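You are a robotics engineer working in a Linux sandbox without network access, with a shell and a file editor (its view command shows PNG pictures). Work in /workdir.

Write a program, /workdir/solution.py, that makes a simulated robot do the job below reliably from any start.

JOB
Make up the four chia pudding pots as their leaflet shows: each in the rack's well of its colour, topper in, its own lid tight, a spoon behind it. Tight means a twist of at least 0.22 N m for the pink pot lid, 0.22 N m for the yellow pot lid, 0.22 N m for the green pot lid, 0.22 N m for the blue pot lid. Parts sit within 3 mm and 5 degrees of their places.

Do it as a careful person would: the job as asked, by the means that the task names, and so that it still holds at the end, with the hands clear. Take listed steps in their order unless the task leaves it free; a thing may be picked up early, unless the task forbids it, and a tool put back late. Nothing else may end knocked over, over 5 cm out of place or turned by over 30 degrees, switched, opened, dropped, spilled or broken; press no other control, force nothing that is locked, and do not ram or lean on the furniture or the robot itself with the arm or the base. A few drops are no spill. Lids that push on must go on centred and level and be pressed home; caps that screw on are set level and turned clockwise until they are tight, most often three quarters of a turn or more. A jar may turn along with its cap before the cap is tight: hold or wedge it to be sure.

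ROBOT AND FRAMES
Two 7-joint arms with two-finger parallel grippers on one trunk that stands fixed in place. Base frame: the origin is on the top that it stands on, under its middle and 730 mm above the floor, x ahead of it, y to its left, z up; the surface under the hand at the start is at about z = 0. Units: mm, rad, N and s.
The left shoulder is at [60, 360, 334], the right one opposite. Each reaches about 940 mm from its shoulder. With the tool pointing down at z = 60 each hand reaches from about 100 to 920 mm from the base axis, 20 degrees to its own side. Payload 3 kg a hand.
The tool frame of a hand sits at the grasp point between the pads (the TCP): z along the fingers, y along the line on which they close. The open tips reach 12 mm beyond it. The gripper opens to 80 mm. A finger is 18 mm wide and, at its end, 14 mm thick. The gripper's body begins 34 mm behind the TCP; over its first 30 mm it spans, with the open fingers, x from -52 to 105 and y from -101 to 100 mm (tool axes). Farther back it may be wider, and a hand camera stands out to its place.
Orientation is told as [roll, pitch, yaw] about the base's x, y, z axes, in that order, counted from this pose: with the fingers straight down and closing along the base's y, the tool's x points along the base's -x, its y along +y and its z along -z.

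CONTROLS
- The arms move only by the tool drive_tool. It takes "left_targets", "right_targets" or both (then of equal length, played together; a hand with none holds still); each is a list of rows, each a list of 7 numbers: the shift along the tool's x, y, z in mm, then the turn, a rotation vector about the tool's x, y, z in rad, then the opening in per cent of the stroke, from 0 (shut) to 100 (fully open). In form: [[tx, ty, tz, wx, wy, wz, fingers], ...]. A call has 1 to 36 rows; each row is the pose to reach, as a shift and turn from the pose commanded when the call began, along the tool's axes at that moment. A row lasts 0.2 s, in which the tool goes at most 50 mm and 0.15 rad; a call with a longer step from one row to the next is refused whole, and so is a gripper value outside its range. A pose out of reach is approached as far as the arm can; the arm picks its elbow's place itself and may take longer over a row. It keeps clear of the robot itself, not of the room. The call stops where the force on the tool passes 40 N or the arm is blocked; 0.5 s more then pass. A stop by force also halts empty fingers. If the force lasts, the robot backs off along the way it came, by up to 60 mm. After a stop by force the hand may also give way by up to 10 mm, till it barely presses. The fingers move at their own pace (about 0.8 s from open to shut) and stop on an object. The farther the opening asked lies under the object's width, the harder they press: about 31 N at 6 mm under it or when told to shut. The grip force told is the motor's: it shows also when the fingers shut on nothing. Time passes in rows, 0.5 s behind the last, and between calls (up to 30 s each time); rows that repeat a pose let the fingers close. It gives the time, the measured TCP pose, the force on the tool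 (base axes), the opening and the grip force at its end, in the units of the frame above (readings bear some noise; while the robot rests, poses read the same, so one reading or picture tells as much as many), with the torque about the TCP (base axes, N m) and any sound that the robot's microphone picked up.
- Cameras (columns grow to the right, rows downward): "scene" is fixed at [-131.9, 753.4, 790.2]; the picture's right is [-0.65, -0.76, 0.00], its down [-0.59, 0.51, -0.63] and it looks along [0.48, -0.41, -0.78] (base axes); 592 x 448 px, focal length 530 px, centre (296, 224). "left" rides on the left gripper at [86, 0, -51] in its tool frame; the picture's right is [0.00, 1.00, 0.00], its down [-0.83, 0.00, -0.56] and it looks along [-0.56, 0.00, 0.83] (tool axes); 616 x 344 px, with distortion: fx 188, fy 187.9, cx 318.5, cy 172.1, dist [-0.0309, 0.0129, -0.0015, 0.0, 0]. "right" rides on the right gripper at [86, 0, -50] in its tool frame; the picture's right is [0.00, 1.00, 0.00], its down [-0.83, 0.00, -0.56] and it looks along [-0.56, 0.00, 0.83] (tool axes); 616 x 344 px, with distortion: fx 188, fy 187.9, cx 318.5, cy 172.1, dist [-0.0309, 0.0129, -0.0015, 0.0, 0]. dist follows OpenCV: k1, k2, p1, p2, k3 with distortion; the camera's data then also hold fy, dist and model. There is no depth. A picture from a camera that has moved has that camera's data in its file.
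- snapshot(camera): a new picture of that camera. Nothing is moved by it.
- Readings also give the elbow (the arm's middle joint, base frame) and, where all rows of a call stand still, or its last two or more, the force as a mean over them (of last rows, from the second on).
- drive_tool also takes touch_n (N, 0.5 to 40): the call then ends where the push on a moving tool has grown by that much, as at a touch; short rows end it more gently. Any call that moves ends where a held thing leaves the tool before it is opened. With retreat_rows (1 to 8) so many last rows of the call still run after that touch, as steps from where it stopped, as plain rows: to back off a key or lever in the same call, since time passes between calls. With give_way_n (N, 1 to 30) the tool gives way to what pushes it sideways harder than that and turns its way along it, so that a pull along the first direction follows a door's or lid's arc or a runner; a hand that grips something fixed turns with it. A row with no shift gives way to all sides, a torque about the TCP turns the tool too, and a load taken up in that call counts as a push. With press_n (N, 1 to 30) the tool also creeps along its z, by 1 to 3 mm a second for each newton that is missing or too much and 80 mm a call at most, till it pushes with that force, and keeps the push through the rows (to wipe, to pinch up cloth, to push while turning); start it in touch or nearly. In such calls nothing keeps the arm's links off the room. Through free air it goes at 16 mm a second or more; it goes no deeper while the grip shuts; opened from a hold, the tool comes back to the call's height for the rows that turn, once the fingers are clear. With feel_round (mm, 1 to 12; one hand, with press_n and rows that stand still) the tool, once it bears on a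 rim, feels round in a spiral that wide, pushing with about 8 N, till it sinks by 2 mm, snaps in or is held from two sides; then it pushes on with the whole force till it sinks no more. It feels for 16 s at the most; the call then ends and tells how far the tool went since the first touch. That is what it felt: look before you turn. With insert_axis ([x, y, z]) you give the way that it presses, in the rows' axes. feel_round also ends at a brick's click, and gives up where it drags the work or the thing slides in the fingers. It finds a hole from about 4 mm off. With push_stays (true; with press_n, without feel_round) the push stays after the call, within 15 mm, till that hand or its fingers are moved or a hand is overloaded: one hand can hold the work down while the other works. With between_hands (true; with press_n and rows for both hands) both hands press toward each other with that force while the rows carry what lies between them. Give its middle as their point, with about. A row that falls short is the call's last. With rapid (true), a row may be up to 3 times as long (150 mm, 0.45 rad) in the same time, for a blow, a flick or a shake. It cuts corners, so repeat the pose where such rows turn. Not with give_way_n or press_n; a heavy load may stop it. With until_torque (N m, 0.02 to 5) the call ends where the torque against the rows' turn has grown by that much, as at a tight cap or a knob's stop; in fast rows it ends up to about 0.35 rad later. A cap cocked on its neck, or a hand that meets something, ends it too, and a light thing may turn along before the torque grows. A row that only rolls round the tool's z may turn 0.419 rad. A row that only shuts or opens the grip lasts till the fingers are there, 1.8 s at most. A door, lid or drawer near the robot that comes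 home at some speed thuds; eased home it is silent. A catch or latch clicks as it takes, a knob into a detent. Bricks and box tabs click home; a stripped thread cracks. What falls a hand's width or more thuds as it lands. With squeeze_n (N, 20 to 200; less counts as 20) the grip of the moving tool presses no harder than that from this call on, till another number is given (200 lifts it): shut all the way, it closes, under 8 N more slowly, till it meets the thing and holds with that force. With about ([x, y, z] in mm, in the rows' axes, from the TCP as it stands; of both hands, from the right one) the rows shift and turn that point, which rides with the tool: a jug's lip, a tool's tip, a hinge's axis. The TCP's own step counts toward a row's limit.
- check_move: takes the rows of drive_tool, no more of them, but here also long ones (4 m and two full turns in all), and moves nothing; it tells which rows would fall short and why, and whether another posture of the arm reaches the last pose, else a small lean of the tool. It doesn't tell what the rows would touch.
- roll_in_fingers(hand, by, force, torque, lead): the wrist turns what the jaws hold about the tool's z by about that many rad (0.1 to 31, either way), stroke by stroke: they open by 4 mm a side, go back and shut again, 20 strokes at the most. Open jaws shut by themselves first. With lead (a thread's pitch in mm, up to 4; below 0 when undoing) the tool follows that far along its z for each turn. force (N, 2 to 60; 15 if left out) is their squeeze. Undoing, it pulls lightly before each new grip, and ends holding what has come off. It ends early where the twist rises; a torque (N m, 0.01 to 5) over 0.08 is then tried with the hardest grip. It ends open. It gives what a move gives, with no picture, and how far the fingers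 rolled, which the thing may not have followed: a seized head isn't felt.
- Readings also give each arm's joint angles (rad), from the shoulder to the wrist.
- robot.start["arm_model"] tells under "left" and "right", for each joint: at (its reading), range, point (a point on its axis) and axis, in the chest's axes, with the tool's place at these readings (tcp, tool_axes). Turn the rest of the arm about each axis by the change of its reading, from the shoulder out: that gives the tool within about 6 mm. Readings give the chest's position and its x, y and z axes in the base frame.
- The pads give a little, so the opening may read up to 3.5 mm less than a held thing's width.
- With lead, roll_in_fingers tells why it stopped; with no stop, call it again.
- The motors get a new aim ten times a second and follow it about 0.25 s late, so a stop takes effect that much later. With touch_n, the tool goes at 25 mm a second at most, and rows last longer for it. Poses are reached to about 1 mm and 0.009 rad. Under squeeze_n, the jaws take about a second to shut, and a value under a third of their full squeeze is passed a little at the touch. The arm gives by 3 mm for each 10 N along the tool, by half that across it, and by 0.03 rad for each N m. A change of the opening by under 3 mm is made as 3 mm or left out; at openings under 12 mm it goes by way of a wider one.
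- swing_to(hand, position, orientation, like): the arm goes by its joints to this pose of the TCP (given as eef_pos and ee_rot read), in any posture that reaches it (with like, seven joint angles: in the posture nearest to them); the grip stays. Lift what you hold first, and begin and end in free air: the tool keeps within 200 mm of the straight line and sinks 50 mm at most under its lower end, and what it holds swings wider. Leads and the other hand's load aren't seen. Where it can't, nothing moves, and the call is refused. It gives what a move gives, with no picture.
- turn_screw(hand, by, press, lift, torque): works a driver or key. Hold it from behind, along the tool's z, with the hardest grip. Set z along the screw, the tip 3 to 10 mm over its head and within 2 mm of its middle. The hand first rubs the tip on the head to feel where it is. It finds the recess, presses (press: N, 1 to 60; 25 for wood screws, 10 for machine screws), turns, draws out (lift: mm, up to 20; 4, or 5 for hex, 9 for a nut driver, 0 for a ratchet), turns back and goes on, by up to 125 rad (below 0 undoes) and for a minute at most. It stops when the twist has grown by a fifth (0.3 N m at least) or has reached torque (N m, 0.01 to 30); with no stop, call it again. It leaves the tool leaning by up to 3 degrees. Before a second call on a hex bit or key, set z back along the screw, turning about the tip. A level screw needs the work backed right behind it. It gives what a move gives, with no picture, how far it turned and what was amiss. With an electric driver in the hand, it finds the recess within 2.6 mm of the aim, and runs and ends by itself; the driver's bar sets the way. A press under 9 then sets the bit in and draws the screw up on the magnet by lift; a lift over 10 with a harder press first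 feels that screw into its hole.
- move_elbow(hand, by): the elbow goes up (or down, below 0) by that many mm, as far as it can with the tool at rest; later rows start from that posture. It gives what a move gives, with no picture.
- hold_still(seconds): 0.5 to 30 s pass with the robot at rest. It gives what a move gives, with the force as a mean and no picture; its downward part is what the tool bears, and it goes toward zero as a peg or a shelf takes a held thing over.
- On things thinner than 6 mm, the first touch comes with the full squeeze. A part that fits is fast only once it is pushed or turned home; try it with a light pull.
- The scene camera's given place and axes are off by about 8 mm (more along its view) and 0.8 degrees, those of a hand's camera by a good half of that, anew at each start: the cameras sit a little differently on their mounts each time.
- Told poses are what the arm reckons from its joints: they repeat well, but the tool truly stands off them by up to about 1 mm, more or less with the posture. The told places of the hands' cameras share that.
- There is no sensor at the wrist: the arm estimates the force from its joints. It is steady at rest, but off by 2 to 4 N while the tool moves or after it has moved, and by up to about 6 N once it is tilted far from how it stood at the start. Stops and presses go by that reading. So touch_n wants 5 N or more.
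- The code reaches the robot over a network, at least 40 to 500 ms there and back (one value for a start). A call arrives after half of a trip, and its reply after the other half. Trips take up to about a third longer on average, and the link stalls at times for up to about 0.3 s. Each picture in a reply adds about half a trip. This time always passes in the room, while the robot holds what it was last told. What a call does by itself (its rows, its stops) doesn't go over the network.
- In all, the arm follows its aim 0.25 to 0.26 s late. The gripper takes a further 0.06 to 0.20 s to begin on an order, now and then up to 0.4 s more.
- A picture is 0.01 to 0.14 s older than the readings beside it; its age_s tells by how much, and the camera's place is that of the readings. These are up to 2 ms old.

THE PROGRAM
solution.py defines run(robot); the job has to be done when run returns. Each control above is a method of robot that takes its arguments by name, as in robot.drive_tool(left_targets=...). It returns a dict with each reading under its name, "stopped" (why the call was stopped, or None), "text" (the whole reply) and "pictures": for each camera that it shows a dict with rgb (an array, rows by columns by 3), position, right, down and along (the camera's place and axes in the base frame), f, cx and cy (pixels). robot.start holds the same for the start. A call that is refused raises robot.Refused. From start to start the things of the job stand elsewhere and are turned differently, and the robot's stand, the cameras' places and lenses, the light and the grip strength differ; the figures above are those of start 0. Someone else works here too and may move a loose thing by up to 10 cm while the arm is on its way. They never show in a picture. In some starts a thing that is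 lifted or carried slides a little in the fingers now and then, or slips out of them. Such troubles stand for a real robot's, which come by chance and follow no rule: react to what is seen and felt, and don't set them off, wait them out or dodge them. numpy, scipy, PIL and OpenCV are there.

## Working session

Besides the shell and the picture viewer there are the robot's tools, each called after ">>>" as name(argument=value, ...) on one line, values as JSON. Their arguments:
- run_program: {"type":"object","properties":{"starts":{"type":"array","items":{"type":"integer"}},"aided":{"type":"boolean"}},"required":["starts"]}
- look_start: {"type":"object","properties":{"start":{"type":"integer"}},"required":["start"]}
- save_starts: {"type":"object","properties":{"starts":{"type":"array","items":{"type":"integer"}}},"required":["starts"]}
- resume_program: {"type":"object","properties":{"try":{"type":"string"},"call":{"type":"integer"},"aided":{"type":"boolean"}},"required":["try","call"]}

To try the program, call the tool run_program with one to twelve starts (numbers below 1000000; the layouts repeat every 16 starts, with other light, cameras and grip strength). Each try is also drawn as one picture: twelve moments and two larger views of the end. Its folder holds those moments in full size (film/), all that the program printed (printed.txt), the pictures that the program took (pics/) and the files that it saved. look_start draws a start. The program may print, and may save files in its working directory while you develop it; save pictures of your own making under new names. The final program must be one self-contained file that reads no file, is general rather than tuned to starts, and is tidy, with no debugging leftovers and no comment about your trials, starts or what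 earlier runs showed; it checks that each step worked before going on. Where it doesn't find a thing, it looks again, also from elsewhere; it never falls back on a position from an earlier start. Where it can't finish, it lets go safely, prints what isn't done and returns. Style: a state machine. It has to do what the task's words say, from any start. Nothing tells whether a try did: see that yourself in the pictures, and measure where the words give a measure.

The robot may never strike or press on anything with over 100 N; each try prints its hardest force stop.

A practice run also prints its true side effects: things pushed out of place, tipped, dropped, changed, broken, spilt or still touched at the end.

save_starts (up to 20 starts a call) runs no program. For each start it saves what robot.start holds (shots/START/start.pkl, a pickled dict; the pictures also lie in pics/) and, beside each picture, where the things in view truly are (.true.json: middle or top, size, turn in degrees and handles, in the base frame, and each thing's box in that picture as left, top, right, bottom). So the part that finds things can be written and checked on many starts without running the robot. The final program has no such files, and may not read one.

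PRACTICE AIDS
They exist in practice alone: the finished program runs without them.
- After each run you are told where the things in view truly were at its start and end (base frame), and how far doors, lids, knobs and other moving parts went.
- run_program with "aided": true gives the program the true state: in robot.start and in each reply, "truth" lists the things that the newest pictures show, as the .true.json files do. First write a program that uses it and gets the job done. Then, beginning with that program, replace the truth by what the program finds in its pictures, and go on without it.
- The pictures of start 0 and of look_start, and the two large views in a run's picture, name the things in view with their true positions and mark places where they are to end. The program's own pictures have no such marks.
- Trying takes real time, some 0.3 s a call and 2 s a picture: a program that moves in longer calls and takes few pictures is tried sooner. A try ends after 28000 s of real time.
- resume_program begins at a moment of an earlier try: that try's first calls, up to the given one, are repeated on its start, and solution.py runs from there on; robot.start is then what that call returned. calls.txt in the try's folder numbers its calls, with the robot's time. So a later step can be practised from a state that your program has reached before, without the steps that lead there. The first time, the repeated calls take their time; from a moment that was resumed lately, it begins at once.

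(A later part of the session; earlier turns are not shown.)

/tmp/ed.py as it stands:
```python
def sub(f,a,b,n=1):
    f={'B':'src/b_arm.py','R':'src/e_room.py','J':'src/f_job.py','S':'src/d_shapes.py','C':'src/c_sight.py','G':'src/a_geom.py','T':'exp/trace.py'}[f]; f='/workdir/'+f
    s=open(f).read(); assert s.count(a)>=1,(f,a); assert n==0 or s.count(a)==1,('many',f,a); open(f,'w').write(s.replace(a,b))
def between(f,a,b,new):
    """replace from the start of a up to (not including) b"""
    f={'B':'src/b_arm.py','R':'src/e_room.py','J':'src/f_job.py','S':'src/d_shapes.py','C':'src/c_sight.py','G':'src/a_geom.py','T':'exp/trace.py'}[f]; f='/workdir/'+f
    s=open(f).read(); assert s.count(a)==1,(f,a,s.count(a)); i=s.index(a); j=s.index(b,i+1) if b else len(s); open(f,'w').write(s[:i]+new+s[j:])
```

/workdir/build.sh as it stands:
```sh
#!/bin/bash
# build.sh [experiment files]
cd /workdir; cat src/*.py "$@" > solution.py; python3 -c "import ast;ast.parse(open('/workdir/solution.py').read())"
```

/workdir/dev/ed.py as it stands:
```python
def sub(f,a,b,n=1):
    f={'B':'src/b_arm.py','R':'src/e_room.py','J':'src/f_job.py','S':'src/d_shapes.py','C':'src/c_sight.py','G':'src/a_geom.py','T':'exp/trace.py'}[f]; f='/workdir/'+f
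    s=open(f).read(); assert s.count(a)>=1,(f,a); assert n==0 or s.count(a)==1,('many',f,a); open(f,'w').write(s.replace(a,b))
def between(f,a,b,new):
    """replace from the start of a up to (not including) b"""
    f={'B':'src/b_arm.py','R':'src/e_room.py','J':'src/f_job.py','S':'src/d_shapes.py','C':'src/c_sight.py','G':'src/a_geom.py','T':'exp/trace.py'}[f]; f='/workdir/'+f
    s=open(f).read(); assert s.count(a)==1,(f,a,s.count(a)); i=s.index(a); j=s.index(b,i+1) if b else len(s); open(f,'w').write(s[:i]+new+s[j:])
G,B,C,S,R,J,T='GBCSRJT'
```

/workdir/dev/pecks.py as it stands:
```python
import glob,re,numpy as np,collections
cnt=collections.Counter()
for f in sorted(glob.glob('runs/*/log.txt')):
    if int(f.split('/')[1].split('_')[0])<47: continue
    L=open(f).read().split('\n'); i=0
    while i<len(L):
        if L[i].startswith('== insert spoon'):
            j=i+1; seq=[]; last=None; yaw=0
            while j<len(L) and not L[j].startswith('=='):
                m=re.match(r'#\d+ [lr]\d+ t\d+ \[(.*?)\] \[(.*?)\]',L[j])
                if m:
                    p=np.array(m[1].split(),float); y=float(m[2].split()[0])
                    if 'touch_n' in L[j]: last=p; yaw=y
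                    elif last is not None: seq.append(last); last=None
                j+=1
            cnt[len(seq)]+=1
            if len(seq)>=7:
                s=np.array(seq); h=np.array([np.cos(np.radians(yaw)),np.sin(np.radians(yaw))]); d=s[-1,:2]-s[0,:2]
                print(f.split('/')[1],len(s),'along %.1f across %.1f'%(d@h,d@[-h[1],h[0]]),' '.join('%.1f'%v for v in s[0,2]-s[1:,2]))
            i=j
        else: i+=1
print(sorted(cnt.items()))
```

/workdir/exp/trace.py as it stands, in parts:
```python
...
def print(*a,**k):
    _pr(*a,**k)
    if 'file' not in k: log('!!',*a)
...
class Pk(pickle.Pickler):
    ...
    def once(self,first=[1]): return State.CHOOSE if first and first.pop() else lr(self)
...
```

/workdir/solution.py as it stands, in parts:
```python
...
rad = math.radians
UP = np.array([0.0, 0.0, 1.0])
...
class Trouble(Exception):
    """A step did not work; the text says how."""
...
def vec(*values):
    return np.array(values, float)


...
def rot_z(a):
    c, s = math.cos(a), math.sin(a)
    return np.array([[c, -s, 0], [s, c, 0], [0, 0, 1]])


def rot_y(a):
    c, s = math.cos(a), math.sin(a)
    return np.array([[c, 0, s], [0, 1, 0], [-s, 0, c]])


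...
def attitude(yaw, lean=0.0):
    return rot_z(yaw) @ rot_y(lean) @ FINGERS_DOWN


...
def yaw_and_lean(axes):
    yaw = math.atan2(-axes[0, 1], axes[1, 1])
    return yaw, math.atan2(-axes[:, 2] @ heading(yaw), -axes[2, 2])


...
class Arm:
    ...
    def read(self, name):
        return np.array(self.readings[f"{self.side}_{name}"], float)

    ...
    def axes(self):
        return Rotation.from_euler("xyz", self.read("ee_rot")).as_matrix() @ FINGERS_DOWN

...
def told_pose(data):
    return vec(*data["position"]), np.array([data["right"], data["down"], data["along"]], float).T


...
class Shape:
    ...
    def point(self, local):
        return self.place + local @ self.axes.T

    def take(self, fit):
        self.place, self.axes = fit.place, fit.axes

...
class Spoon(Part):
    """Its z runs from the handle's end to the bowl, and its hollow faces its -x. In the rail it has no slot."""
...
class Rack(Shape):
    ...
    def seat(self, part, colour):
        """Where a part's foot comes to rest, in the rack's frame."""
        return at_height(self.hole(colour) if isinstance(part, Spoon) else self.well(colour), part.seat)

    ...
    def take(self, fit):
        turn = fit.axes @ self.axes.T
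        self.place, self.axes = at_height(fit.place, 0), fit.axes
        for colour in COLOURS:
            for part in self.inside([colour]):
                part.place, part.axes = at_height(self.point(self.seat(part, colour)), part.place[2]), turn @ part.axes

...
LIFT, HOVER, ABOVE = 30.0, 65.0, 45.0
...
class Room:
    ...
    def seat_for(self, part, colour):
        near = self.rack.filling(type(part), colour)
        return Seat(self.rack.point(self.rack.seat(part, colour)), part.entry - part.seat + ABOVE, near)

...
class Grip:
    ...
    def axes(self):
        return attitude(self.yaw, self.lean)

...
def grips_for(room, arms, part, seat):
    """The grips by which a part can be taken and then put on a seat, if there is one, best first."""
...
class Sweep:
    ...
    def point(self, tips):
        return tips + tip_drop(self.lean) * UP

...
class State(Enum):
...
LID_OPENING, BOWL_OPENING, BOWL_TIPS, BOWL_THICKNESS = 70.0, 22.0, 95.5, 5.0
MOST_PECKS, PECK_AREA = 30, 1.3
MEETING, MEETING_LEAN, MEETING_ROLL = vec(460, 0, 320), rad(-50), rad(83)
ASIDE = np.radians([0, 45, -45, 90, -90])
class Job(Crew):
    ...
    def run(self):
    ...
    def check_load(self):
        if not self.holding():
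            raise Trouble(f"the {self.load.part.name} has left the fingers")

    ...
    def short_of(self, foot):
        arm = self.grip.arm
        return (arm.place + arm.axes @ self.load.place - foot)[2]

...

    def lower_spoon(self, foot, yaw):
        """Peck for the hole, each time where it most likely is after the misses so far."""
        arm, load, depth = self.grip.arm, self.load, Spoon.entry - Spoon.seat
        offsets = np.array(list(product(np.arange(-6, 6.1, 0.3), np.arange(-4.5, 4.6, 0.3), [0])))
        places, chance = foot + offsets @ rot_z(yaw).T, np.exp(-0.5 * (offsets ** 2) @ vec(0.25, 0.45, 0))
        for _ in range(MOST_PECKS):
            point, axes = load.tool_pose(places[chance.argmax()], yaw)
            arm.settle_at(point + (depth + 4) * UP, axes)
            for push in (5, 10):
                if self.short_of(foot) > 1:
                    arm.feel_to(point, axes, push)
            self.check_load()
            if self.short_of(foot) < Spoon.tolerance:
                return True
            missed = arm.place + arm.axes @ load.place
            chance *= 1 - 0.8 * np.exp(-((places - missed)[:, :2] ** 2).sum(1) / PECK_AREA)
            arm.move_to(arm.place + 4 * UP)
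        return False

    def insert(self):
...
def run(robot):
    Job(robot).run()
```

```bash
cd /workdir && python3 - <<'E'
exec(open('/workdir/dev/ed.py').read())
sub(J,'''    def lower_spoon(self, foot, yaw):
        """Peck for the hole, each time where it most likely is after the misses so far."""
        arm, load, depth = self.grip.arm, self.load, Spoon.entry - Spoon.seat
''','''    def lower_spoon(self, foot, yaw):
        """Peck for the hole, each time where it most likely is after the misses so far.

        Firm pecks may swing the spoon in the fingers till its foot misses the rail; the hand then comes down
        further each time. Such a spoon has to be taken anew, and is no longer pushed where it meets the rail's top.
        """
        arm, load, depth, heights = self.grip.arm, self.load, Spoon.entry - Spoon.seat, []
''')
sub(J,'''            for push in (5, 10):
                if self.short_of(foot) > 1:
                    arm.feel_to(point, axes, push)
            self.check_load()
            if self.short_of(foot) < Spoon.tolerance:
                return True
            missed = arm.place + arm.axes @ load.place
            chance *= 1 - 0.8 * np.exp(-((places - missed)[:, :2] ** 2).sum(1) / PECK_AREA)
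            arm.move_to(arm.place + 4 * UP)
''','''            arm.feel_to(point, axes, LIGHT_PECK)
            on_top = heights and abs(self.short_of(foot) - np.median(heights)) < LEVEL_WITHIN
            if self.short_of(foot) > 1 and not (on_top and self.step.tries > 1):
                arm.feel_to(point, axes, FIRM_PECK)
            self.check_load()
            if self.short_of(foot) < Spoon.tolerance:
                return True
            heights.append(self.short_of(foot))
            missed = arm.place + arm.axes @ load.place
            chance *= 1 - 0.8 * np.exp(-((places - missed)[:, :2] ** 2).sum(1) / PECK_AREA)
            arm.move_to(arm.place + 4 * UP)
            if np.median(heights[:3]) - max(heights[-3:]) > LEVEL_WITHIN:
                arm.move_to(arm.place + ABOVE * UP)
                raise Trouble("the spoon swings in the fingers")
''')
sub(J,'MOST_PECKS, PECK_AREA = 30, 1.3\n','MOST_PECKS, PECK_AREA, LIGHT_PECK, FIRM_PECK, LEVEL_WITHIN = 30, 1.3, 5, 10, 0.8\n')
E
./build.sh; diff solution_final_v114.py solution.py; awk 'length>120' solution.py | wc -l; python3 -m pyflakes solution.py 2>&1 | head; grep -n "^ABOVE\|ABOVE,.*=\|, ABOVE.*=" solution.py | head -3
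python3 - <<'E'
import sys,types,numpy as np
sys.path.insert(0,'/workdir'); import solution as S
# dry run of the peck loop against recorded touch heights
def dry(hs,tries):
    j=object.__new__(S.Job); calls=[]
    class A:
        place=S.vec(0,0,100); axes=S.attitude(0,-.9); k=-1
        def settle_at(s,p,a): s.place=p; s.k+=1
        def feel_to(s,p,a,t): calls.append(t); s.place=p+hs[min(s.k,len(hs)-1)]*S.UP
        def move_to(s,p): s.place=p
    a=A(); sp=S.Spoon(0)
    j.grip=types.SimpleNamespace(arm=a); j.step=types.SimpleNamespace(tries=tries); j.check_load=lambda:None
    j.load=types.SimpleNamespace(place=S.vec(0,0,0),tool_pose=lambda p,y:(p,a.axes))
    try: r=j.lower_spoon(S.vec(0,0,29),0.)
    except S.Trouble as t: r=str(t)
    print(r,a.k+1,calls)
dry([0],1); dry([11,11,9.8,11,0],1); dry([11,11,9.8,11,0],2)
dry([11,11,10.7,10.4,10.7,10.2,9.9,9.8,9.4,8.9,8.4,0],1); dry([11],2)
E
```

```text
1763c1763
< MOST_PECKS, PECK_AREA = 30, 1.3
---
> MOST_PECKS, PECK_AREA, LIGHT_PECK, FIRM_PECK, LEVEL_WITHIN = 30, 1.3, 5, 10, 0.8
2091,2092c2091,2096
<         """Peck for the hole, each time where it most likely is after the misses so far."""
<         arm, load, depth = self.grip.arm, self.load, Spoon.entry - Spoon.seat
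---
>         """Peck for the hole, each time where it most likely is after the misses so far.
> 
>         Firm pecks may swing the spoon in the fingers till its foot misses the rail; the hand then comes down
>         further each time. Such a spoon has to be taken anew, and is no longer pushed where it meets the rail's top.
>         """
>         arm, load, depth, heights = self.grip.arm, self.load, Spoon.entry - Spoon.seat, []
2098,2100c2102,2105
<             for push in (5, 10):
<                 if self.short_of(foot) > 1:
<                     arm.feel_to(point, axes, push)
---
>             arm.feel_to(point, axes, LIGHT_PECK)
>             on_top = heights and abs(self.short_of(foot) - np.median(heights)) < LEVEL_WITHIN
>             if self.short_of(foot) > 1 and not (on_top and self.step.tries > 1):
>                 arm.feel_to(point, axes, FIRM_PECK)
2103a2109
>             heights.append(self.short_of(foot))
2106a2113,2115
>             if np.median(heights[:3]) - max(heights[-3:]) > LEVEL_WITHIN:
>                 arm.move_to(arm.place + ABOVE * UP)
>                 raise Trouble("the spoon swings in the fingers")
0
python3.13: No module named pyflakes
1075:LIFT, HOVER, ABOVE = 30.0, 65.0, 45.0
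True 1 [5]
True 5 [5, 10, 5, 10, 5, 10, 5, 10, 5]
True 5 [5, 10, 5, 5, 10, 5, 5]
the spoon swings in the fingers 9 [5, 10, 5, 10, 5, 10, 5, 10, 5, 10, 5, 10, 5, 10, 5, 10, 5, 10]
False 30 [5, 10, 5, 5, 5, 5, 5, 5, 5, 5, 5, 5, 5, 5, 5, 5, 5, 5, 5, 5, 5, 5, 5, 5, 5, 5, 5, 5, 5, 5, 5]
```

```bash
cd /workdir && sed -n 16,194p src/f_job.py; grep -n "^class Room" -A22 solution.py | cut -d- -f2-; grep -n "^class Camera" -A16 solution.py | cut -d- -f2-; grep -n "^def grips_for" -A32 solution.py | cut -d- -f2-
```

```text
class Crew:
    """The two arms in the room: one works while the other is parked, and both look for things."""

    def __init__(self, robot):
        self.arms = {side: Arm(robot, side) for side in ("right", "left")}
        self.room = Room(self.arms.values())
        self.parked = set()
        self.worker = self.load = None
        self.mishap = None  # where the hand was when something last went wrong
        self.misread = None  # where a close look has not borne out the last survey

    def travel(self, arm, point, yaw, lean):
        load = self.load if arm is self.worker else None
        way = self.room.way_to(arm, point, yaw, lean, load)
        if way is None and load is None:
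            arm.swing_home()
            way = self.room.way_to(arm, point, yaw, lean)
        if way is None:
            raise Trouble(f"the {arm.side} arm finds no way")
        arm.travel(way)

    def park(self, arm):
        if arm not in self.parked:
            self.travel(arm, arm.home, arm.bearing(arm.home), 0)
            self.parked.add(arm)

    def make_way_for(self, arm):
        for other in self.arms.values():
            if other is not arm:
                self.park(other)
        self.parked.discard(arm)
        self.worker = arm

    def go(self, arm, point, yaw, lean):
        self.make_way_for(arm)
        self.travel(arm, point, yaw, lean)

    def view_from(self, side, x, y):
        arm = self.arms[side]
        self.go(arm, vec(x, y, 340), 0, LOOKING_DOWN)
        return arm.camera.snap()

    def views_of(self, place, sides):
        """Two pictures of a place from different ones of some (yaw, distance) sides, the nearer the better."""
        options, yaws, pictures = [], [], []
        for arm, (yaw, away), lean in product(self.arms.values(), sides, VIEW_LEANS):
            axes = attitude(yaw, lean)
            point = at_height(place - away * heading(yaw), 260) - axes @ arm.camera.seat[0]
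            cost = self.room.cost(arm, [point], axes, FULL_OPENING, least_margin=8)
            aside = abs(math.atan2(away, 260 - place[2]) + lean - LOOKING_DOWN)
            options.append((cost + 10 * aside + 0.1 * away + 20 * (arm in self.parked), arm, point, yaw, lean))
        for cost, arm, point, yaw, lean in sorted(options, key=lambda option: option[0]):
            if len(pictures) < 2 and cost < math.inf and all(abs(wrap(yaw - taken)) > 1 for taken in yaws):
                self.make_way_for(arm)
                arm.opening = FULL_OPENING
                if arm.arrives(self.room.way_to(arm, point, yaw, lean)):
                    yaws.append(yaw)
                    pictures.append(arm.camera.snap())
        if not pictures:
            raise Trouble("no hand can go to look")
        return pictures

    def calibrate(self, arm, pictures):
        """Learn a camera's error and colour cast from the rack, seen from three sides."""
        rack, camera = self.room.rack, arm.camera
        for swivel in np.radians([-90, 0, 90]) - arm.outward * rad(25):
            options = []
            for along, lean in ((along, rad(lean)) for along in range(-130, 131, 20) for lean in (10, 20, 30)):
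                point = rack.point(vec(20, along, 180))
                yaw = arm.bearing(point) + swivel
                axes = attitude(yaw, lean)
                cost = 0.1 * abs(along) + 6 * lean + 0.2 * arm.intrusion(point, axes)
                options.append((min(arm.margin(point, axes), 25) - cost, tuple(point), yaw, lean))
            _, point, yaw, lean = max(options)
            self.go(arm, vec(*point), yaw, lean)
            pictures.append(camera.snap())
        own = [picture for picture in pictures if picture.camera is camera]
        fit = fit_shape(rack.outline, own, rack.place, rack.axes, rack.spread, (10, 8, 6, 4, 3, 2, 2), calibrate=True)
        if not fit.holds(0.5):
            raise Trouble(f"the {arm.side} camera does not show the rack where it was found")
        rack.take(fit)
        camera.error = fit.camera_error
        rings = {colour: rack.point(rack.well(colour) + 8 * spokes(24)) for colour in COLOURS}
        floors = [np.vstack([picture.sample(picture.chroma(), rings[colour]) for picture in own]) - chroma
                  for colour, chroma in WELL_CHROMA.items()]
        camera.cast += np.mean([np.median(floor, 0) for floor in floors if len(floor)], 0)
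        for picture in own:
            picture.renew()

    def find(self, shape, pictures, centre=TABLE_MIDDLE, half_size=TABLE_HALF):
        """Look for a thing that stands on the table, and take its pose. Tells whether it was found."""
        others = self.room.blocks([shape]) if isinstance(shape, Part) else []
        fits = []
        guesses = search(shape, pictures, centre, half_size, count=14 if others else 2)
        for place, axes in guesses + [(at_height(shape.place, 0), rot_z(shape.yaw))]:
            if all(block.distance(place + UP) > shape.radius - 8 for block in others if block.top > 1):
                fits += [fit_shape(shape.outline, pictures, place, rot_z(turn) @ axes, shape.spread)
                         for turn in shape.twins]
        fits = [fit for fit in fits if fit.holds(shape.least_support, 40) and shape.matches(pictures, fit)]
        if fits:
            shape.take(max(fits, key=lambda fit: fit.merit))
        return bool(fits)

    def find_astray(self, part, pictures, centre, half_size, heights):
        """Look for a part that lies any way up, perhaps on other things. Tells whether it was found."""
        part.astray = True
        middles = [middle for cue, z in product(part.patches, heights)
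                   for middle, _ in search(Patch(cue), pictures, centre, vec(half_size, half_size), z, count=3)]
        fits = []
        for middle, axes in product(middles + [part.middle], ANY_WAY_UP):
            near = sorted(pictures, key=lambda picture: -picture.shows(middle))[:2]
            guess = middle - part.height / 2 * axes[:, 2]
            fit = fit_shape(part.outline, near, guess, axes, ASTRAY_SPREAD, (12, 8, 5, 3, 2))
            if fit.tilt > rad(165) and fit.place[2] < part.height + 8:
                fit = fit_shape(part.outline, near, at_height(fit.place, part.height), rot_y(math.pi), part.spread)
            lies = self.room.bears(fit.place + part.body() @ fit.axes.T, part)
            if lies and fit.holds(part.least_support, 40) and part.matches(near, fit):
                fits.append(fit)
        if fits:
            part.take(max(fits, key=lambda fit: fit.merit))
        return bool(fits)

    def confirm(self, shape, pictures):
        """Refine a thing's pose. Tells whether it still is about where it was."""
        fit = fit_shape(shape.outline, pictures, shape.place, shape.axes, shape.spread, (8, 5, 3, 2))
        there = fit.holds(shape.least_support) and shape.matches(pictures, fit)
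        if there:
            shape.take(fit)
        return there

    def locate_rack(self, pictures):
        if not self.find(self.room.rack, pictures, self.room.rack.place, vec(130, 130)):
            raise Trouble("the rack is not where it was")

    def find_rack(self, pictures, spare):
        rack = self.room.rack
        while not any(self.find(rack, [picture]) for picture in pictures[::-1]):
            if not spare:
                raise Trouble("the rack is nowhere to be seen")
            pictures.append(self.view_from(*spare.pop(0)))
        for side in ("left", "right"):
            if not self.arms[side].camera.error.any():
                self.calibrate(self.arms[side], pictures)
        self.confirm(rack, pictures)

    def was_misread(self, part):
        """Whether a part seems to stand where it has just been missed: it may lie there another way up."""
        return self.misread is not None and norm((part.place - self.misread)[:2]) < 12

    def survey(self, shift):
        """Find the rack and all that is not in it yet, from further places if need be."""
        room = self.room
        first, spare = ([(side, x, y + shift) for side, x, y in views] for views in (SURVEY_VIEWS, SPARE_VIEWS))
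        pictures = [self.view_from(*view) for view in first]
        room.parts = room.rack.inside()
        room.carve(pictures)
        self.find_rack(pictures, spare)
        wanted = [room.comb] + sorted((part for part in room.kit if part not in room.parts), key=lambda p: p.astray)
        for part in room.kit:
            part.astray = False
        while True:
            for shape in list(wanted):
                if self.find(shape, pictures) and not (shape in room.kit and self.was_misread(shape)):
                    wanted.remove(shape)
                    room.parts += [shape] if isinstance(shape, Part) else shape.spoons
            if not wanted or not spare:
                break
            room.carve(pictures)
            pictures += [self.view_from(*spare.pop(0)) for _ in spare[:2]]
            room.carve(pictures)
        for part in (part for part in wanted if part in room.kit and self.mishap is not None):
            room.parts += [part] if self.find_astray(part, pictures, self.mishap, 350, (25, 60, 95)) else []
        room.carve(pictures)
        self.misread = None


# ---------------------------------------------------------------------------------------------
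# The job
# ---------------------------------------------------------------------------------------------
1121:class Room:
    """What stands on the table: the robot's own bases, the things of the job, and other clutter."""

    def __init__(self, arms):
        self.rack, self.comb, self.parts, self.barred = Rack(), Comb(), [], []
        self.kit = [*(Lid(f"{colour} lid", colour) for colour in COLOURS),
                    *(Pot(f"{colour} pot", colour) for colour in COLOURS),
                    *(Topper(f"{TOPPING[colour]} topper", TOPPING[colour]) for colour in COLOURS)]
        self.bases = [Block(np.zeros(3), 1000, 60)]
        for arm in arms:
            self.bases += [Block(at_height(arm.shoulder, 0), top, radius) for top, radius in ((155, 86), (400, 60))]
        self.clutter = VOXEL_ORIGIN[2] + VOXEL * np.indices(VOXEL_COUNTS)[2] - CLUTTER_TOP

    def blocks(self, ignore=()):
        shapes = (shape for shape in (self.rack, self.comb, *self.parts) if shape not in ignore)
        return self.bases + [block for shape in shapes for block in shape.blocks()]

    def seat_for(self, part, colour):
        near = self.rack.filling(type(part), colour)
        return Seat(self.rack.point(self.rack.seat(part, colour)), part.entry - part.seat + ABOVE, near)

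    def without(self, part):
        room = copy.copy(self)
375:class Camera:
    """A hand's camera: its told seat on the tool, the error of that seat, and its colour cast."""

    def __init__(self, arm):
        self.arm = arm
        place, axes = told_pose(arm.robot.start["pictures"][arm.side])
        self.seat = arm.axes.T @ (place - arm.place), arm.axes.T @ axes
        self.error = np.zeros(6)
        self.cast = np.zeros(2)

    def snap(self):
        arm = self.arm
        return Picture(self, arm.robot.snapshot(camera=arm.side)["pictures"][arm.side], arm.place, arm.width)


class Picture:
    def __init__(self, camera, data, tool_place, opening):
1379:def grips_for(room, arms, part, seat):
    """The grips by which a part can be taken and then put on a seat, if there is one, best first."""
    grips = []
    for lean, arm in product(leans_for(part), arms):
        if len(grips) > 3 and 20 * abs(lean) > grips[3].cost:
            break
        seats, takes = [(0, None)], takes_for(room, arm, part, lean, seat.tilt if seat else 0.0)
        for grip in takes[:5] if part.astray else takes[:12:3]:
            if seat and (part.astray or grip is takes[0]):
                seats = seat_yaws(room, arm, grip.load(), seat)
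            grips += [replace(grip, cost=grip.cost + cost) for cost, _ in seats[:1]]
        grips.sort(key=lambda grip: grip.cost)
    return grips


def effort(room, arms, part, tilt=0.0):
    """The cost of the best grip for a part, counting all easy grips alike."""
    least = math.inf
    for lean, arm in product(leans_for(part), arms):
        if least > EASY:
            least = min([least] + [grip.cost for grip in takes_for(room, arm, part, lean, tilt)])
    return max(least, EASY)


def hemmed_in(room, arms, part):
    """Whether a part will be awkward to take when its turn comes, and more so than it is now."""
    then = effort(room.later(part), arms, part)
    return then > EASY and then > effort(room, arms, part) + 4


def spots_for(room, arms, part):
    """Seats on the bare table from which a part will be easy to take when its turn comes."""
    later, moved = room.later(part), copy.copy(part)
```

```bash
cd /workdir && for d in $(ls -d runs/*_start* | tail -260); do s=${d##*start}; if [ $((s%16)) = 3 ] && [ -f $d/states.pkl ]; then echo $d $(grep -A1 "^STATE" $d/log.txt | grep -B1 "fetch spoon" | tr '\n' ' '); fi; done; ls dev; grep -l BLOB dev/* *.sh; cat res.sh
```

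```text
runs/036_start1011 STATE 803 == fetch spoon behind the pink pot -- STATE 845 == fetch spoon behind the yellow pot -- STATE 884 == fetch spoon behind the blue pot
runs/037_start1011
runs/038_start1011
runs/042_start1011 STATE 547 == fetch spoon behind the pink pot -- STATE 629 == fetch spoon behind the yellow pot -- STATE 670 == fetch spoon behind the green pot -- STATE 708 == fetch spoon behind the blue pot
runs/047_start1027 STATE 505 == fetch spoon behind the pink pot -- STATE 546 == fetch spoon behind the yellow pot -- STATE 589 == fetch spoon behind the green pot -- STATE 625 == fetch spoon behind the blue pot
runs/053_start1043 STATE 512 == fetch spoon behind the pink pot -- STATE 554 == fetch spoon behind the yellow pot -- STATE 587 == fetch spoon behind the green pot -- STATE 626 == fetch spoon behind the blue pot
runs/054_start1059 STATE 568 == fetch spoon behind the pink pot -- STATE 597 == fetch spoon behind the yellow pot -- STATE 632 == fetch spoon behind the green pot -- STATE 659 == fetch spoon behind the blue pot
runs/062_start1075 STATE 575 == fetch spoon behind the pink pot -- STATE 615 == fetch spoon behind the yellow pot -- STATE 655 == fetch spoon behind the green pot -- STATE 703 == fetch spoon behind the blue pot
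runs/079_start1091 STATE 839 == fetch spoon behind the pink pot -- STATE 884 == fetch spoon behind the yellow pot -- STATE 924 == fetch spoon behind the green pot -- STATE 974 == fetch spoon behind the green pot -- STATE 1017 == fetch spoon behind the green pot -- STATE 1062 == fetch spoon behind the green pot -- STATE 1099 == fetch spoon behind the green pot
runs/083_start1107 STATE 549 == fetch spoon behind the pink pot -- STATE 589 == fetch spoon behind the yellow pot -- STATE 631 == fetch spoon behind the green pot -- STATE 662 == fetch spoon behind the blue pot
runs/084_start1123 STATE 700 == fetch spoon behind the pink pot -- STATE 742 == fetch spoon behind the yellow pot -- STATE 782 == fetch spoon behind the green pot -- STATE 815 == fetch spoon behind the blue pot
runs/087_start1139
base.py
blue.py
camerr.pkl
col.py
data.py
ed.py
final_pics.py
kin.py
lean.py
lean2.py
pecks.py
plan.py
res.py
show.py
snaps.py
t1125.py
t_1144.py
t_bias.py
t_carve.py
t_cast.py
t_cast2.py
t_comb.py
t_comb2.py
t_dims.py
t_ends.py
t_ends2.py
t_fall.py
t_find.py
t_flip.py
t_grips.py
t_hem.py
t_hue.py
t_leaf.py
t_mz.py
t_obj.py
t_peck.py
t_plan.py
t_pot.py
t_pot2.py
t_pot3.py
t_probe.py
t_prof.py
t_rack.py
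t_rem.py
t_rem2.py
t_rem3.py
t_rem4.py
t_spoon.py
t_spoon2.py
t_spoon3.py
t_srch.py
t_stray.py
t_top.py
tight.py
tight2.py
truth.py
vz.py
res.sh
#!/bin/bash
# res.sh rundir call [experiment files]
cd /workdir; python3 -c "
import pickle; S=pickle.load(open('$1/states.pkl','rb')); open('exp/blob.py','w').write('BLOBCALL=$2\nBLOB=%r\n'%S[$2])"; shift; shift; ./build.sh exp/trace.py exp/blob.py "$@"
```

```bash
cd /workdir && cp solution.py solution_final_v117.py && grep -A14 "^STATE 742" runs/084_start1123/log.txt | cut -c1-170; cat > exp/e62.py <<'E'

def experiment(job):
    room=job.room; rack,comb=room.rack,room.comb; raw=job.arms['left'].robot.r; st=raw.start
    print('blob rack',rack.place,math.degrees(rack.yaw),'comb',comb.place,math.degrees(comb.yaw),[s.slot for s in comb.spoons])
    for side,a in job.arms.items():
        a.readings=st; a.opening=a.width
        p,ax=told_pose(raw.snapshot(camera=side)['pictures'][side]); a.camera.seat=a.axes.T@(p-a.place),a.axes.T@ax
        a.camera.error=np.zeros(6); a.camera.cast=np.zeros(2)
    class F: pass
    f=F(); f.place=vec(326,150.3,0); f.axes=rot_z(0); rack.take(f)
    for s,slot in zip(comb.spoons,(0,1,2)): s.slot=slot
    f=F(); f.place=vec(440.5,107,0); f.axes=rot_z(rad(-1)); comb.take(f)
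    arm=job.worker=job.arms['left']; arm.opening=0; job.parked={job.arms['right']}
    spoon=comb.spoons[0]; yaw,lean=yaw_and_lean(arm.axes)
    job.step=next(s for s in job.steps if s.text=='spoon behind the yellow pot'); job.step.tries=1
    grips=[g for g in grips_for(room,[arm],spoon,room.seat_for(spoon,'yellow'))]
    job.grip=min(grips,key=lambda g:abs(g.load().lean-lean)); job.load=job.grip.load(); job.suspect=spoon
    foot=rack.point(rack.seat(spoon,'yellow'))
    print('planned',job.load.place,math.degrees(job.load.lean),'now',arm.axes.T@(foot+15*UP-arm.place),math.degrees(lean))
    job.load.place=arm.axes.T@(foot+15*UP-arm.place); job.load.axes=rot_y(0)@arm.axes.T@attitude(yaw,job.load.lean)@job.load.axes
    print('lean',math.degrees(job.load.lean))
    aim=Job.aim
    def first(self,doubt,once=[1]): return (foot,yaw) if once and once.pop() else aim(self,doubt)
    Job.aim=first
    lr=Job.look_round
    def enter(self,once=[1]):
        if once and once.pop(): lr(self); return State.INSERT
        return lr(self)
    Job.look_round=enter
    ch=Job.choose
    def choose(self):
        if all(s.done for s in self.steps if s.colour=='yellow'): return State.END
        return ch(self)
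    Job.choose=choose
    job.run()
E
./res.sh runs/084_start1123 742 exp/e62.py
```

```text
STATE 742
== fetch spoon behind the yellow pot
#744 l26 t1620 [493.4  74.5 103.8] [-2.4 36.3] F [-0.8  1.6  0.1] Mz 0.15 w80.2
   approach left spoon [396.1  78.9  19.5] cost 214 yaw -2 lean 36 hold 59.0+1 tilt 0
#746 pic 95
   fit spoon comb [442.2  99.6   0. ] d [ 0.2 -0.5  0. ] tilt 0.0 sup 0.83 n 126
   fit spoon [397.4  78.5  19.5] d [ 1. -0.  0.] tilt 90.0 sup 0.75 n 117
#747 l2 t1623 [494.8  74.8 103. ] [-2.3 35.9] F [-0.7  2.  -1. ] Mz 0.11 w26.2
#748 l16 t1627 [456.5  75.9  50.7] [-2.3 35.9] F [0.  0.5 0. ] Mz 0.14 w26.2 touch_n=9
#749 l8 t1630 [456.1  75.9  21.1] [-2.3 35.9] F [0.6 1.4 0.9] Mz 0.26 w26.2 touch_n=7.0
#750 l2 t1631 [456.   75.9  21.1] [-2.8 35.9] F [0.4 1.6 1.1] Mz 0.28 w6.8
#751 l4 t1633 [494.7  74.2 102.9] [-2.2 36.1] F [-1.8  0.6  0. ] Mz -0.01 w6.8
== insert spoon behind the yellow pot
#753 l36 t1642 [329.7 133.7 294.1] [-87.3  -7.2] F [ 0.9 -0.1 -0.1] Mz -0.03 w6.8
#754 l31 t1650 [368.7 189.  143.7] [-179.9  -54.3] F [-1.  -0.2  1. ] Mz 0.19 w6.8
```

>>> resume_program(try="114_start1187", call=620, aided=true)

```text
start 1187: the program ran to its end; ended at 1549 s after 225 calls; force stops 0; side effects: none; picture: runs/117_start1187/film.png
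truly, at the start (base frame, mm): white pot rack middle [323.0, 150.0, 20.0], turned -90.0 degrees; pink pudding pot middle [320.0, -150.0, 39.0], turned -79.0 degrees; strawberry topper middle [115.0, -89.0, 13.0], turned -64.0 degrees; bamboo spoon middle [457.0, 176.0, 20.0], turned 89.0 degrees; yellow pudding pot middle [478.0, 306.0, 39.0], turned -102.0 degrees; granola topper middle [164.0, 242.0, 13.0], turned -110.0 degrees; bamboo spoon middle [457.0, 130.0, 20.0], turned 89.0 degrees; green pudding pot middle [326.0, 476.0, 39.0], turned 101.0 degrees; strawberry topper middle [201.0, 332.0, 13.0], turned -74.0 degrees; bamboo spoon middle [456.0, 84.0, 20.0], turned 89.0 degrees; blue pudding pot middle [460.0, -54.0, 39.0], turned -94.0 degrees; granola topper middle [384.0, -67.0, 13.0], turned -101.0 degrees; bamboo spoon middle [456.0, 38.0, 20.0], turned 89.0 degrees; pink pot lid middle [193.0, 431.0, 14.0], turned -27.0 degrees; yellow pot lid middle [230.0, -91.0, 14.0], turned -54.0 degrees; green pot lid middle [514.0, -184.0, 14.0], turned -111.0 degrees
truly, at the end (base frame, mm): white pot rack middle [326.0, 150.0, 20.0], turned -90.0 degrees; pink pudding pot middle [311.0, 280.0, 45.0], turned 96.0 degrees; strawberry topper middle [311.0, 108.0, 84.0], turned -126.0 degrees; bamboo spoon middle [366.0, 193.0, 66.0], turned 90.0 degrees; yellow pudding pot middle [311.0, 194.0, 45.0], turned -81.0 degrees; granola topper middle [311.0, 21.0, 84.0], turned 179.0 degrees; bamboo spoon middle [367.0, 21.0, 66.0], turned 90.0 degrees; green pudding pot middle [311.0, 108.0, 45.0], turned -71.0 degrees; strawberry topper middle [311.0, 280.0, 84.0], turned -162.0 degrees; bamboo spoon middle [367.0, 107.0, 66.0], turned 90.0 degrees; blue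 pudding pot middle [312.0, 21.0, 45.0], turned 128.0 degrees; granola topper middle [311.0, 194.0, 84.0], turned -150.0 degrees; bamboo spoon middle [366.0, 279.0, 66.0], turned 90.0 degrees; pink pot lid middle [311.0, 280.0, 86.0], turned 138.0 degrees; yellow pot lid middle [311.0, 194.0, 86.0], turned 69.0 degrees; green pot lid middle [311.0, 108.0, 86.0], turned 41.0 degrees
blob rack [325.5 147.3   0. ] -0.24089497400337398 comb [442.  100.1   0. ] -2.3569920562286804 [0, 1, 2]
planned [47.   0.  35.7] -54.0 now [47.6  2.  36.1] -53.68660702758084
lean -53.686487168439676
spoon behind the yellow pot: the spoon swings in the fingers
```

```bash
cd /workdir && cp solution_final_v117.py solution.py; d=$(ls -dt runs/* | head -1); echo $d; grep "^==\|^!!\|approach\|aim\|look_at\|Trace\|Error\|STOP.*40" $d/log.txt | cut -c1-190 | head -70; grep short_of $d/log.txt | awk '{printf "%s ",$2}' | cut -c1-1500
```

```text
runs/117_start1187
!! blob rack [325.5 147.3   0. ] -0.24089497400337398 comb [442.  100.1   0. ] -2.3569920562286804 [0, 1, 2]
!! planned [47.   0.  35.7] -54.0 now [47.6  2.  36.1] -53.68660702758084
!! lean -53.686487168439676
== insert spoon behind the yellow pot
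!! spoon behind the yellow pot: the spoon swings in the fingers
== release spoon behind the yellow pot
== check spoon behind the yellow pot
== look_round spoon behind the yellow pot
== stand_up spoon behind the yellow pot
== make_room 
== fetch spoon behind the green pot
   approach right spoon [394.7  85.1  19.5] cost 208 yaw -0 lean 36 hold 59.0+1 tilt 0
== insert spoon behind the green pot
   aim [363.9 107.7  29.1]
   look_at [363.8 106.9   5.8] tilt 0.8 sup 0.93
== turn spoon facing the green pot
== fetch spoon behind the blue pot
   approach right spoon [394.4 130.8  19.5] cost 208 yaw -0 lean 36 hold 59.0+1 tilt 0
== insert spoon behind the blue pot
   aim [363.2  20.9  28.6]
   look_at [363.2  21.    5.3] tilt 1.4 sup 0.84
== turn spoon facing the blue pot
== fetch spoon behind the yellow pot
   approach left spoon [394.7 176.8  19.5] cost 231 yaw -1 lean 36 hold 59.0+1 tilt 0
== insert spoon behind the yellow pot
   aim [366.6 194.1  29.6]
   look_at [366.5 193.    6.4] tilt 2.0 sup 0.90
== turn spoon facing the yellow pot
10.5 10.4 10.4 10.2 10.2 9.8 9.8 10.0 10.0 9.9 9.9 9.8 9.8 9.6 9.6 9.3 9.3 9.2 9.2 9.3 9.3 9.1 9.1 8.9 8.9 8.6 8.6 8.5 8.5 7.9 7.9 7.6 7.6 7.2 7.2 -0.7 -0.7 10.9 10.7 10.7 10.9 10.9 10.9 10.9 -0.4 -0.4 -0.4 0.9 0.9 
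```

```bash
cd /workdir && sed -e 's/if len(seq)>=7:/if any(max(z[:k])-max(z[max(k-2,0):k])>0.8 for z in [[p[2] for p in seq if p[2]>seq[0][2]-6]] for k in range(1,len(z)+1)):/' dev/pecks.py > dev/pecks2.py && python3 dev/pecks2.py | cut -c1-160
python3 - <<'E'
exec(open('/workdir/dev/ed.py').read())
sub(J,'if np.median(heights[:3]) - max(heights[-3:]) > LEVEL_WITHIN:','if max(heights) - max(heights[-2:]) > LEVEL_WITHIN:')
E
./build.sh; cp solution.py solution_final_v118.py; diff solution_final_v117.py solution.py; awk 'length>120' solution.py | wc -l; grep -c "open(\|pickle\|truth" solution.py; md5sum solution.py
```

```text
047_start1022 14 along -1.8 across -2.2 0.2 0.2 0.1 1.8 0.7 1.0 1.5 1.5 2.0 2.0 2.0 2.4 2.9
054_start1056 61 along -8.8 across -0.4 -0.5 -1.3 -1.2 0.4 -1.4 -1.3 -1.3 -1.4 -1.2 -1.4 -1.5 -1.3 -1.4 -0.3 -1.4 -1.5 -1.3 -1.4 -1.4 -1.5 -1.3 -1.5 -1.5 -1.3 -
055_start1056 18 along 0.1 across -2.5 0.1 0.4 0.3 -0.2 -9.7 -9.7 -9.7 -9.6 -4.8 -8.8 -9.5 -9.3 -9.2 -9.2 -9.5 -9.3 -9.3
117_start1187 9 along -1.6 across -1.6 0.6 0.5 0.8 1.2 1.3 1.8 2.5 3.2
[(1, 382), (2, 12), (3, 11), (4, 3), (5, 1), (6, 2), (7, 2), (8, 2), (9, 1), (11, 1), (12, 1), (13, 1), (14, 3), (18, 1), (27, 1), (61, 1)]
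2113c2113
<             if np.median(heights[:3]) - max(heights[-3:]) > LEVEL_WITHIN:
---
>             if max(heights) - max(heights[-2:]) > LEVEL_WITHIN:
0
0
c27c9f35d9b705c0b249fdc14a680975  solution.py
```

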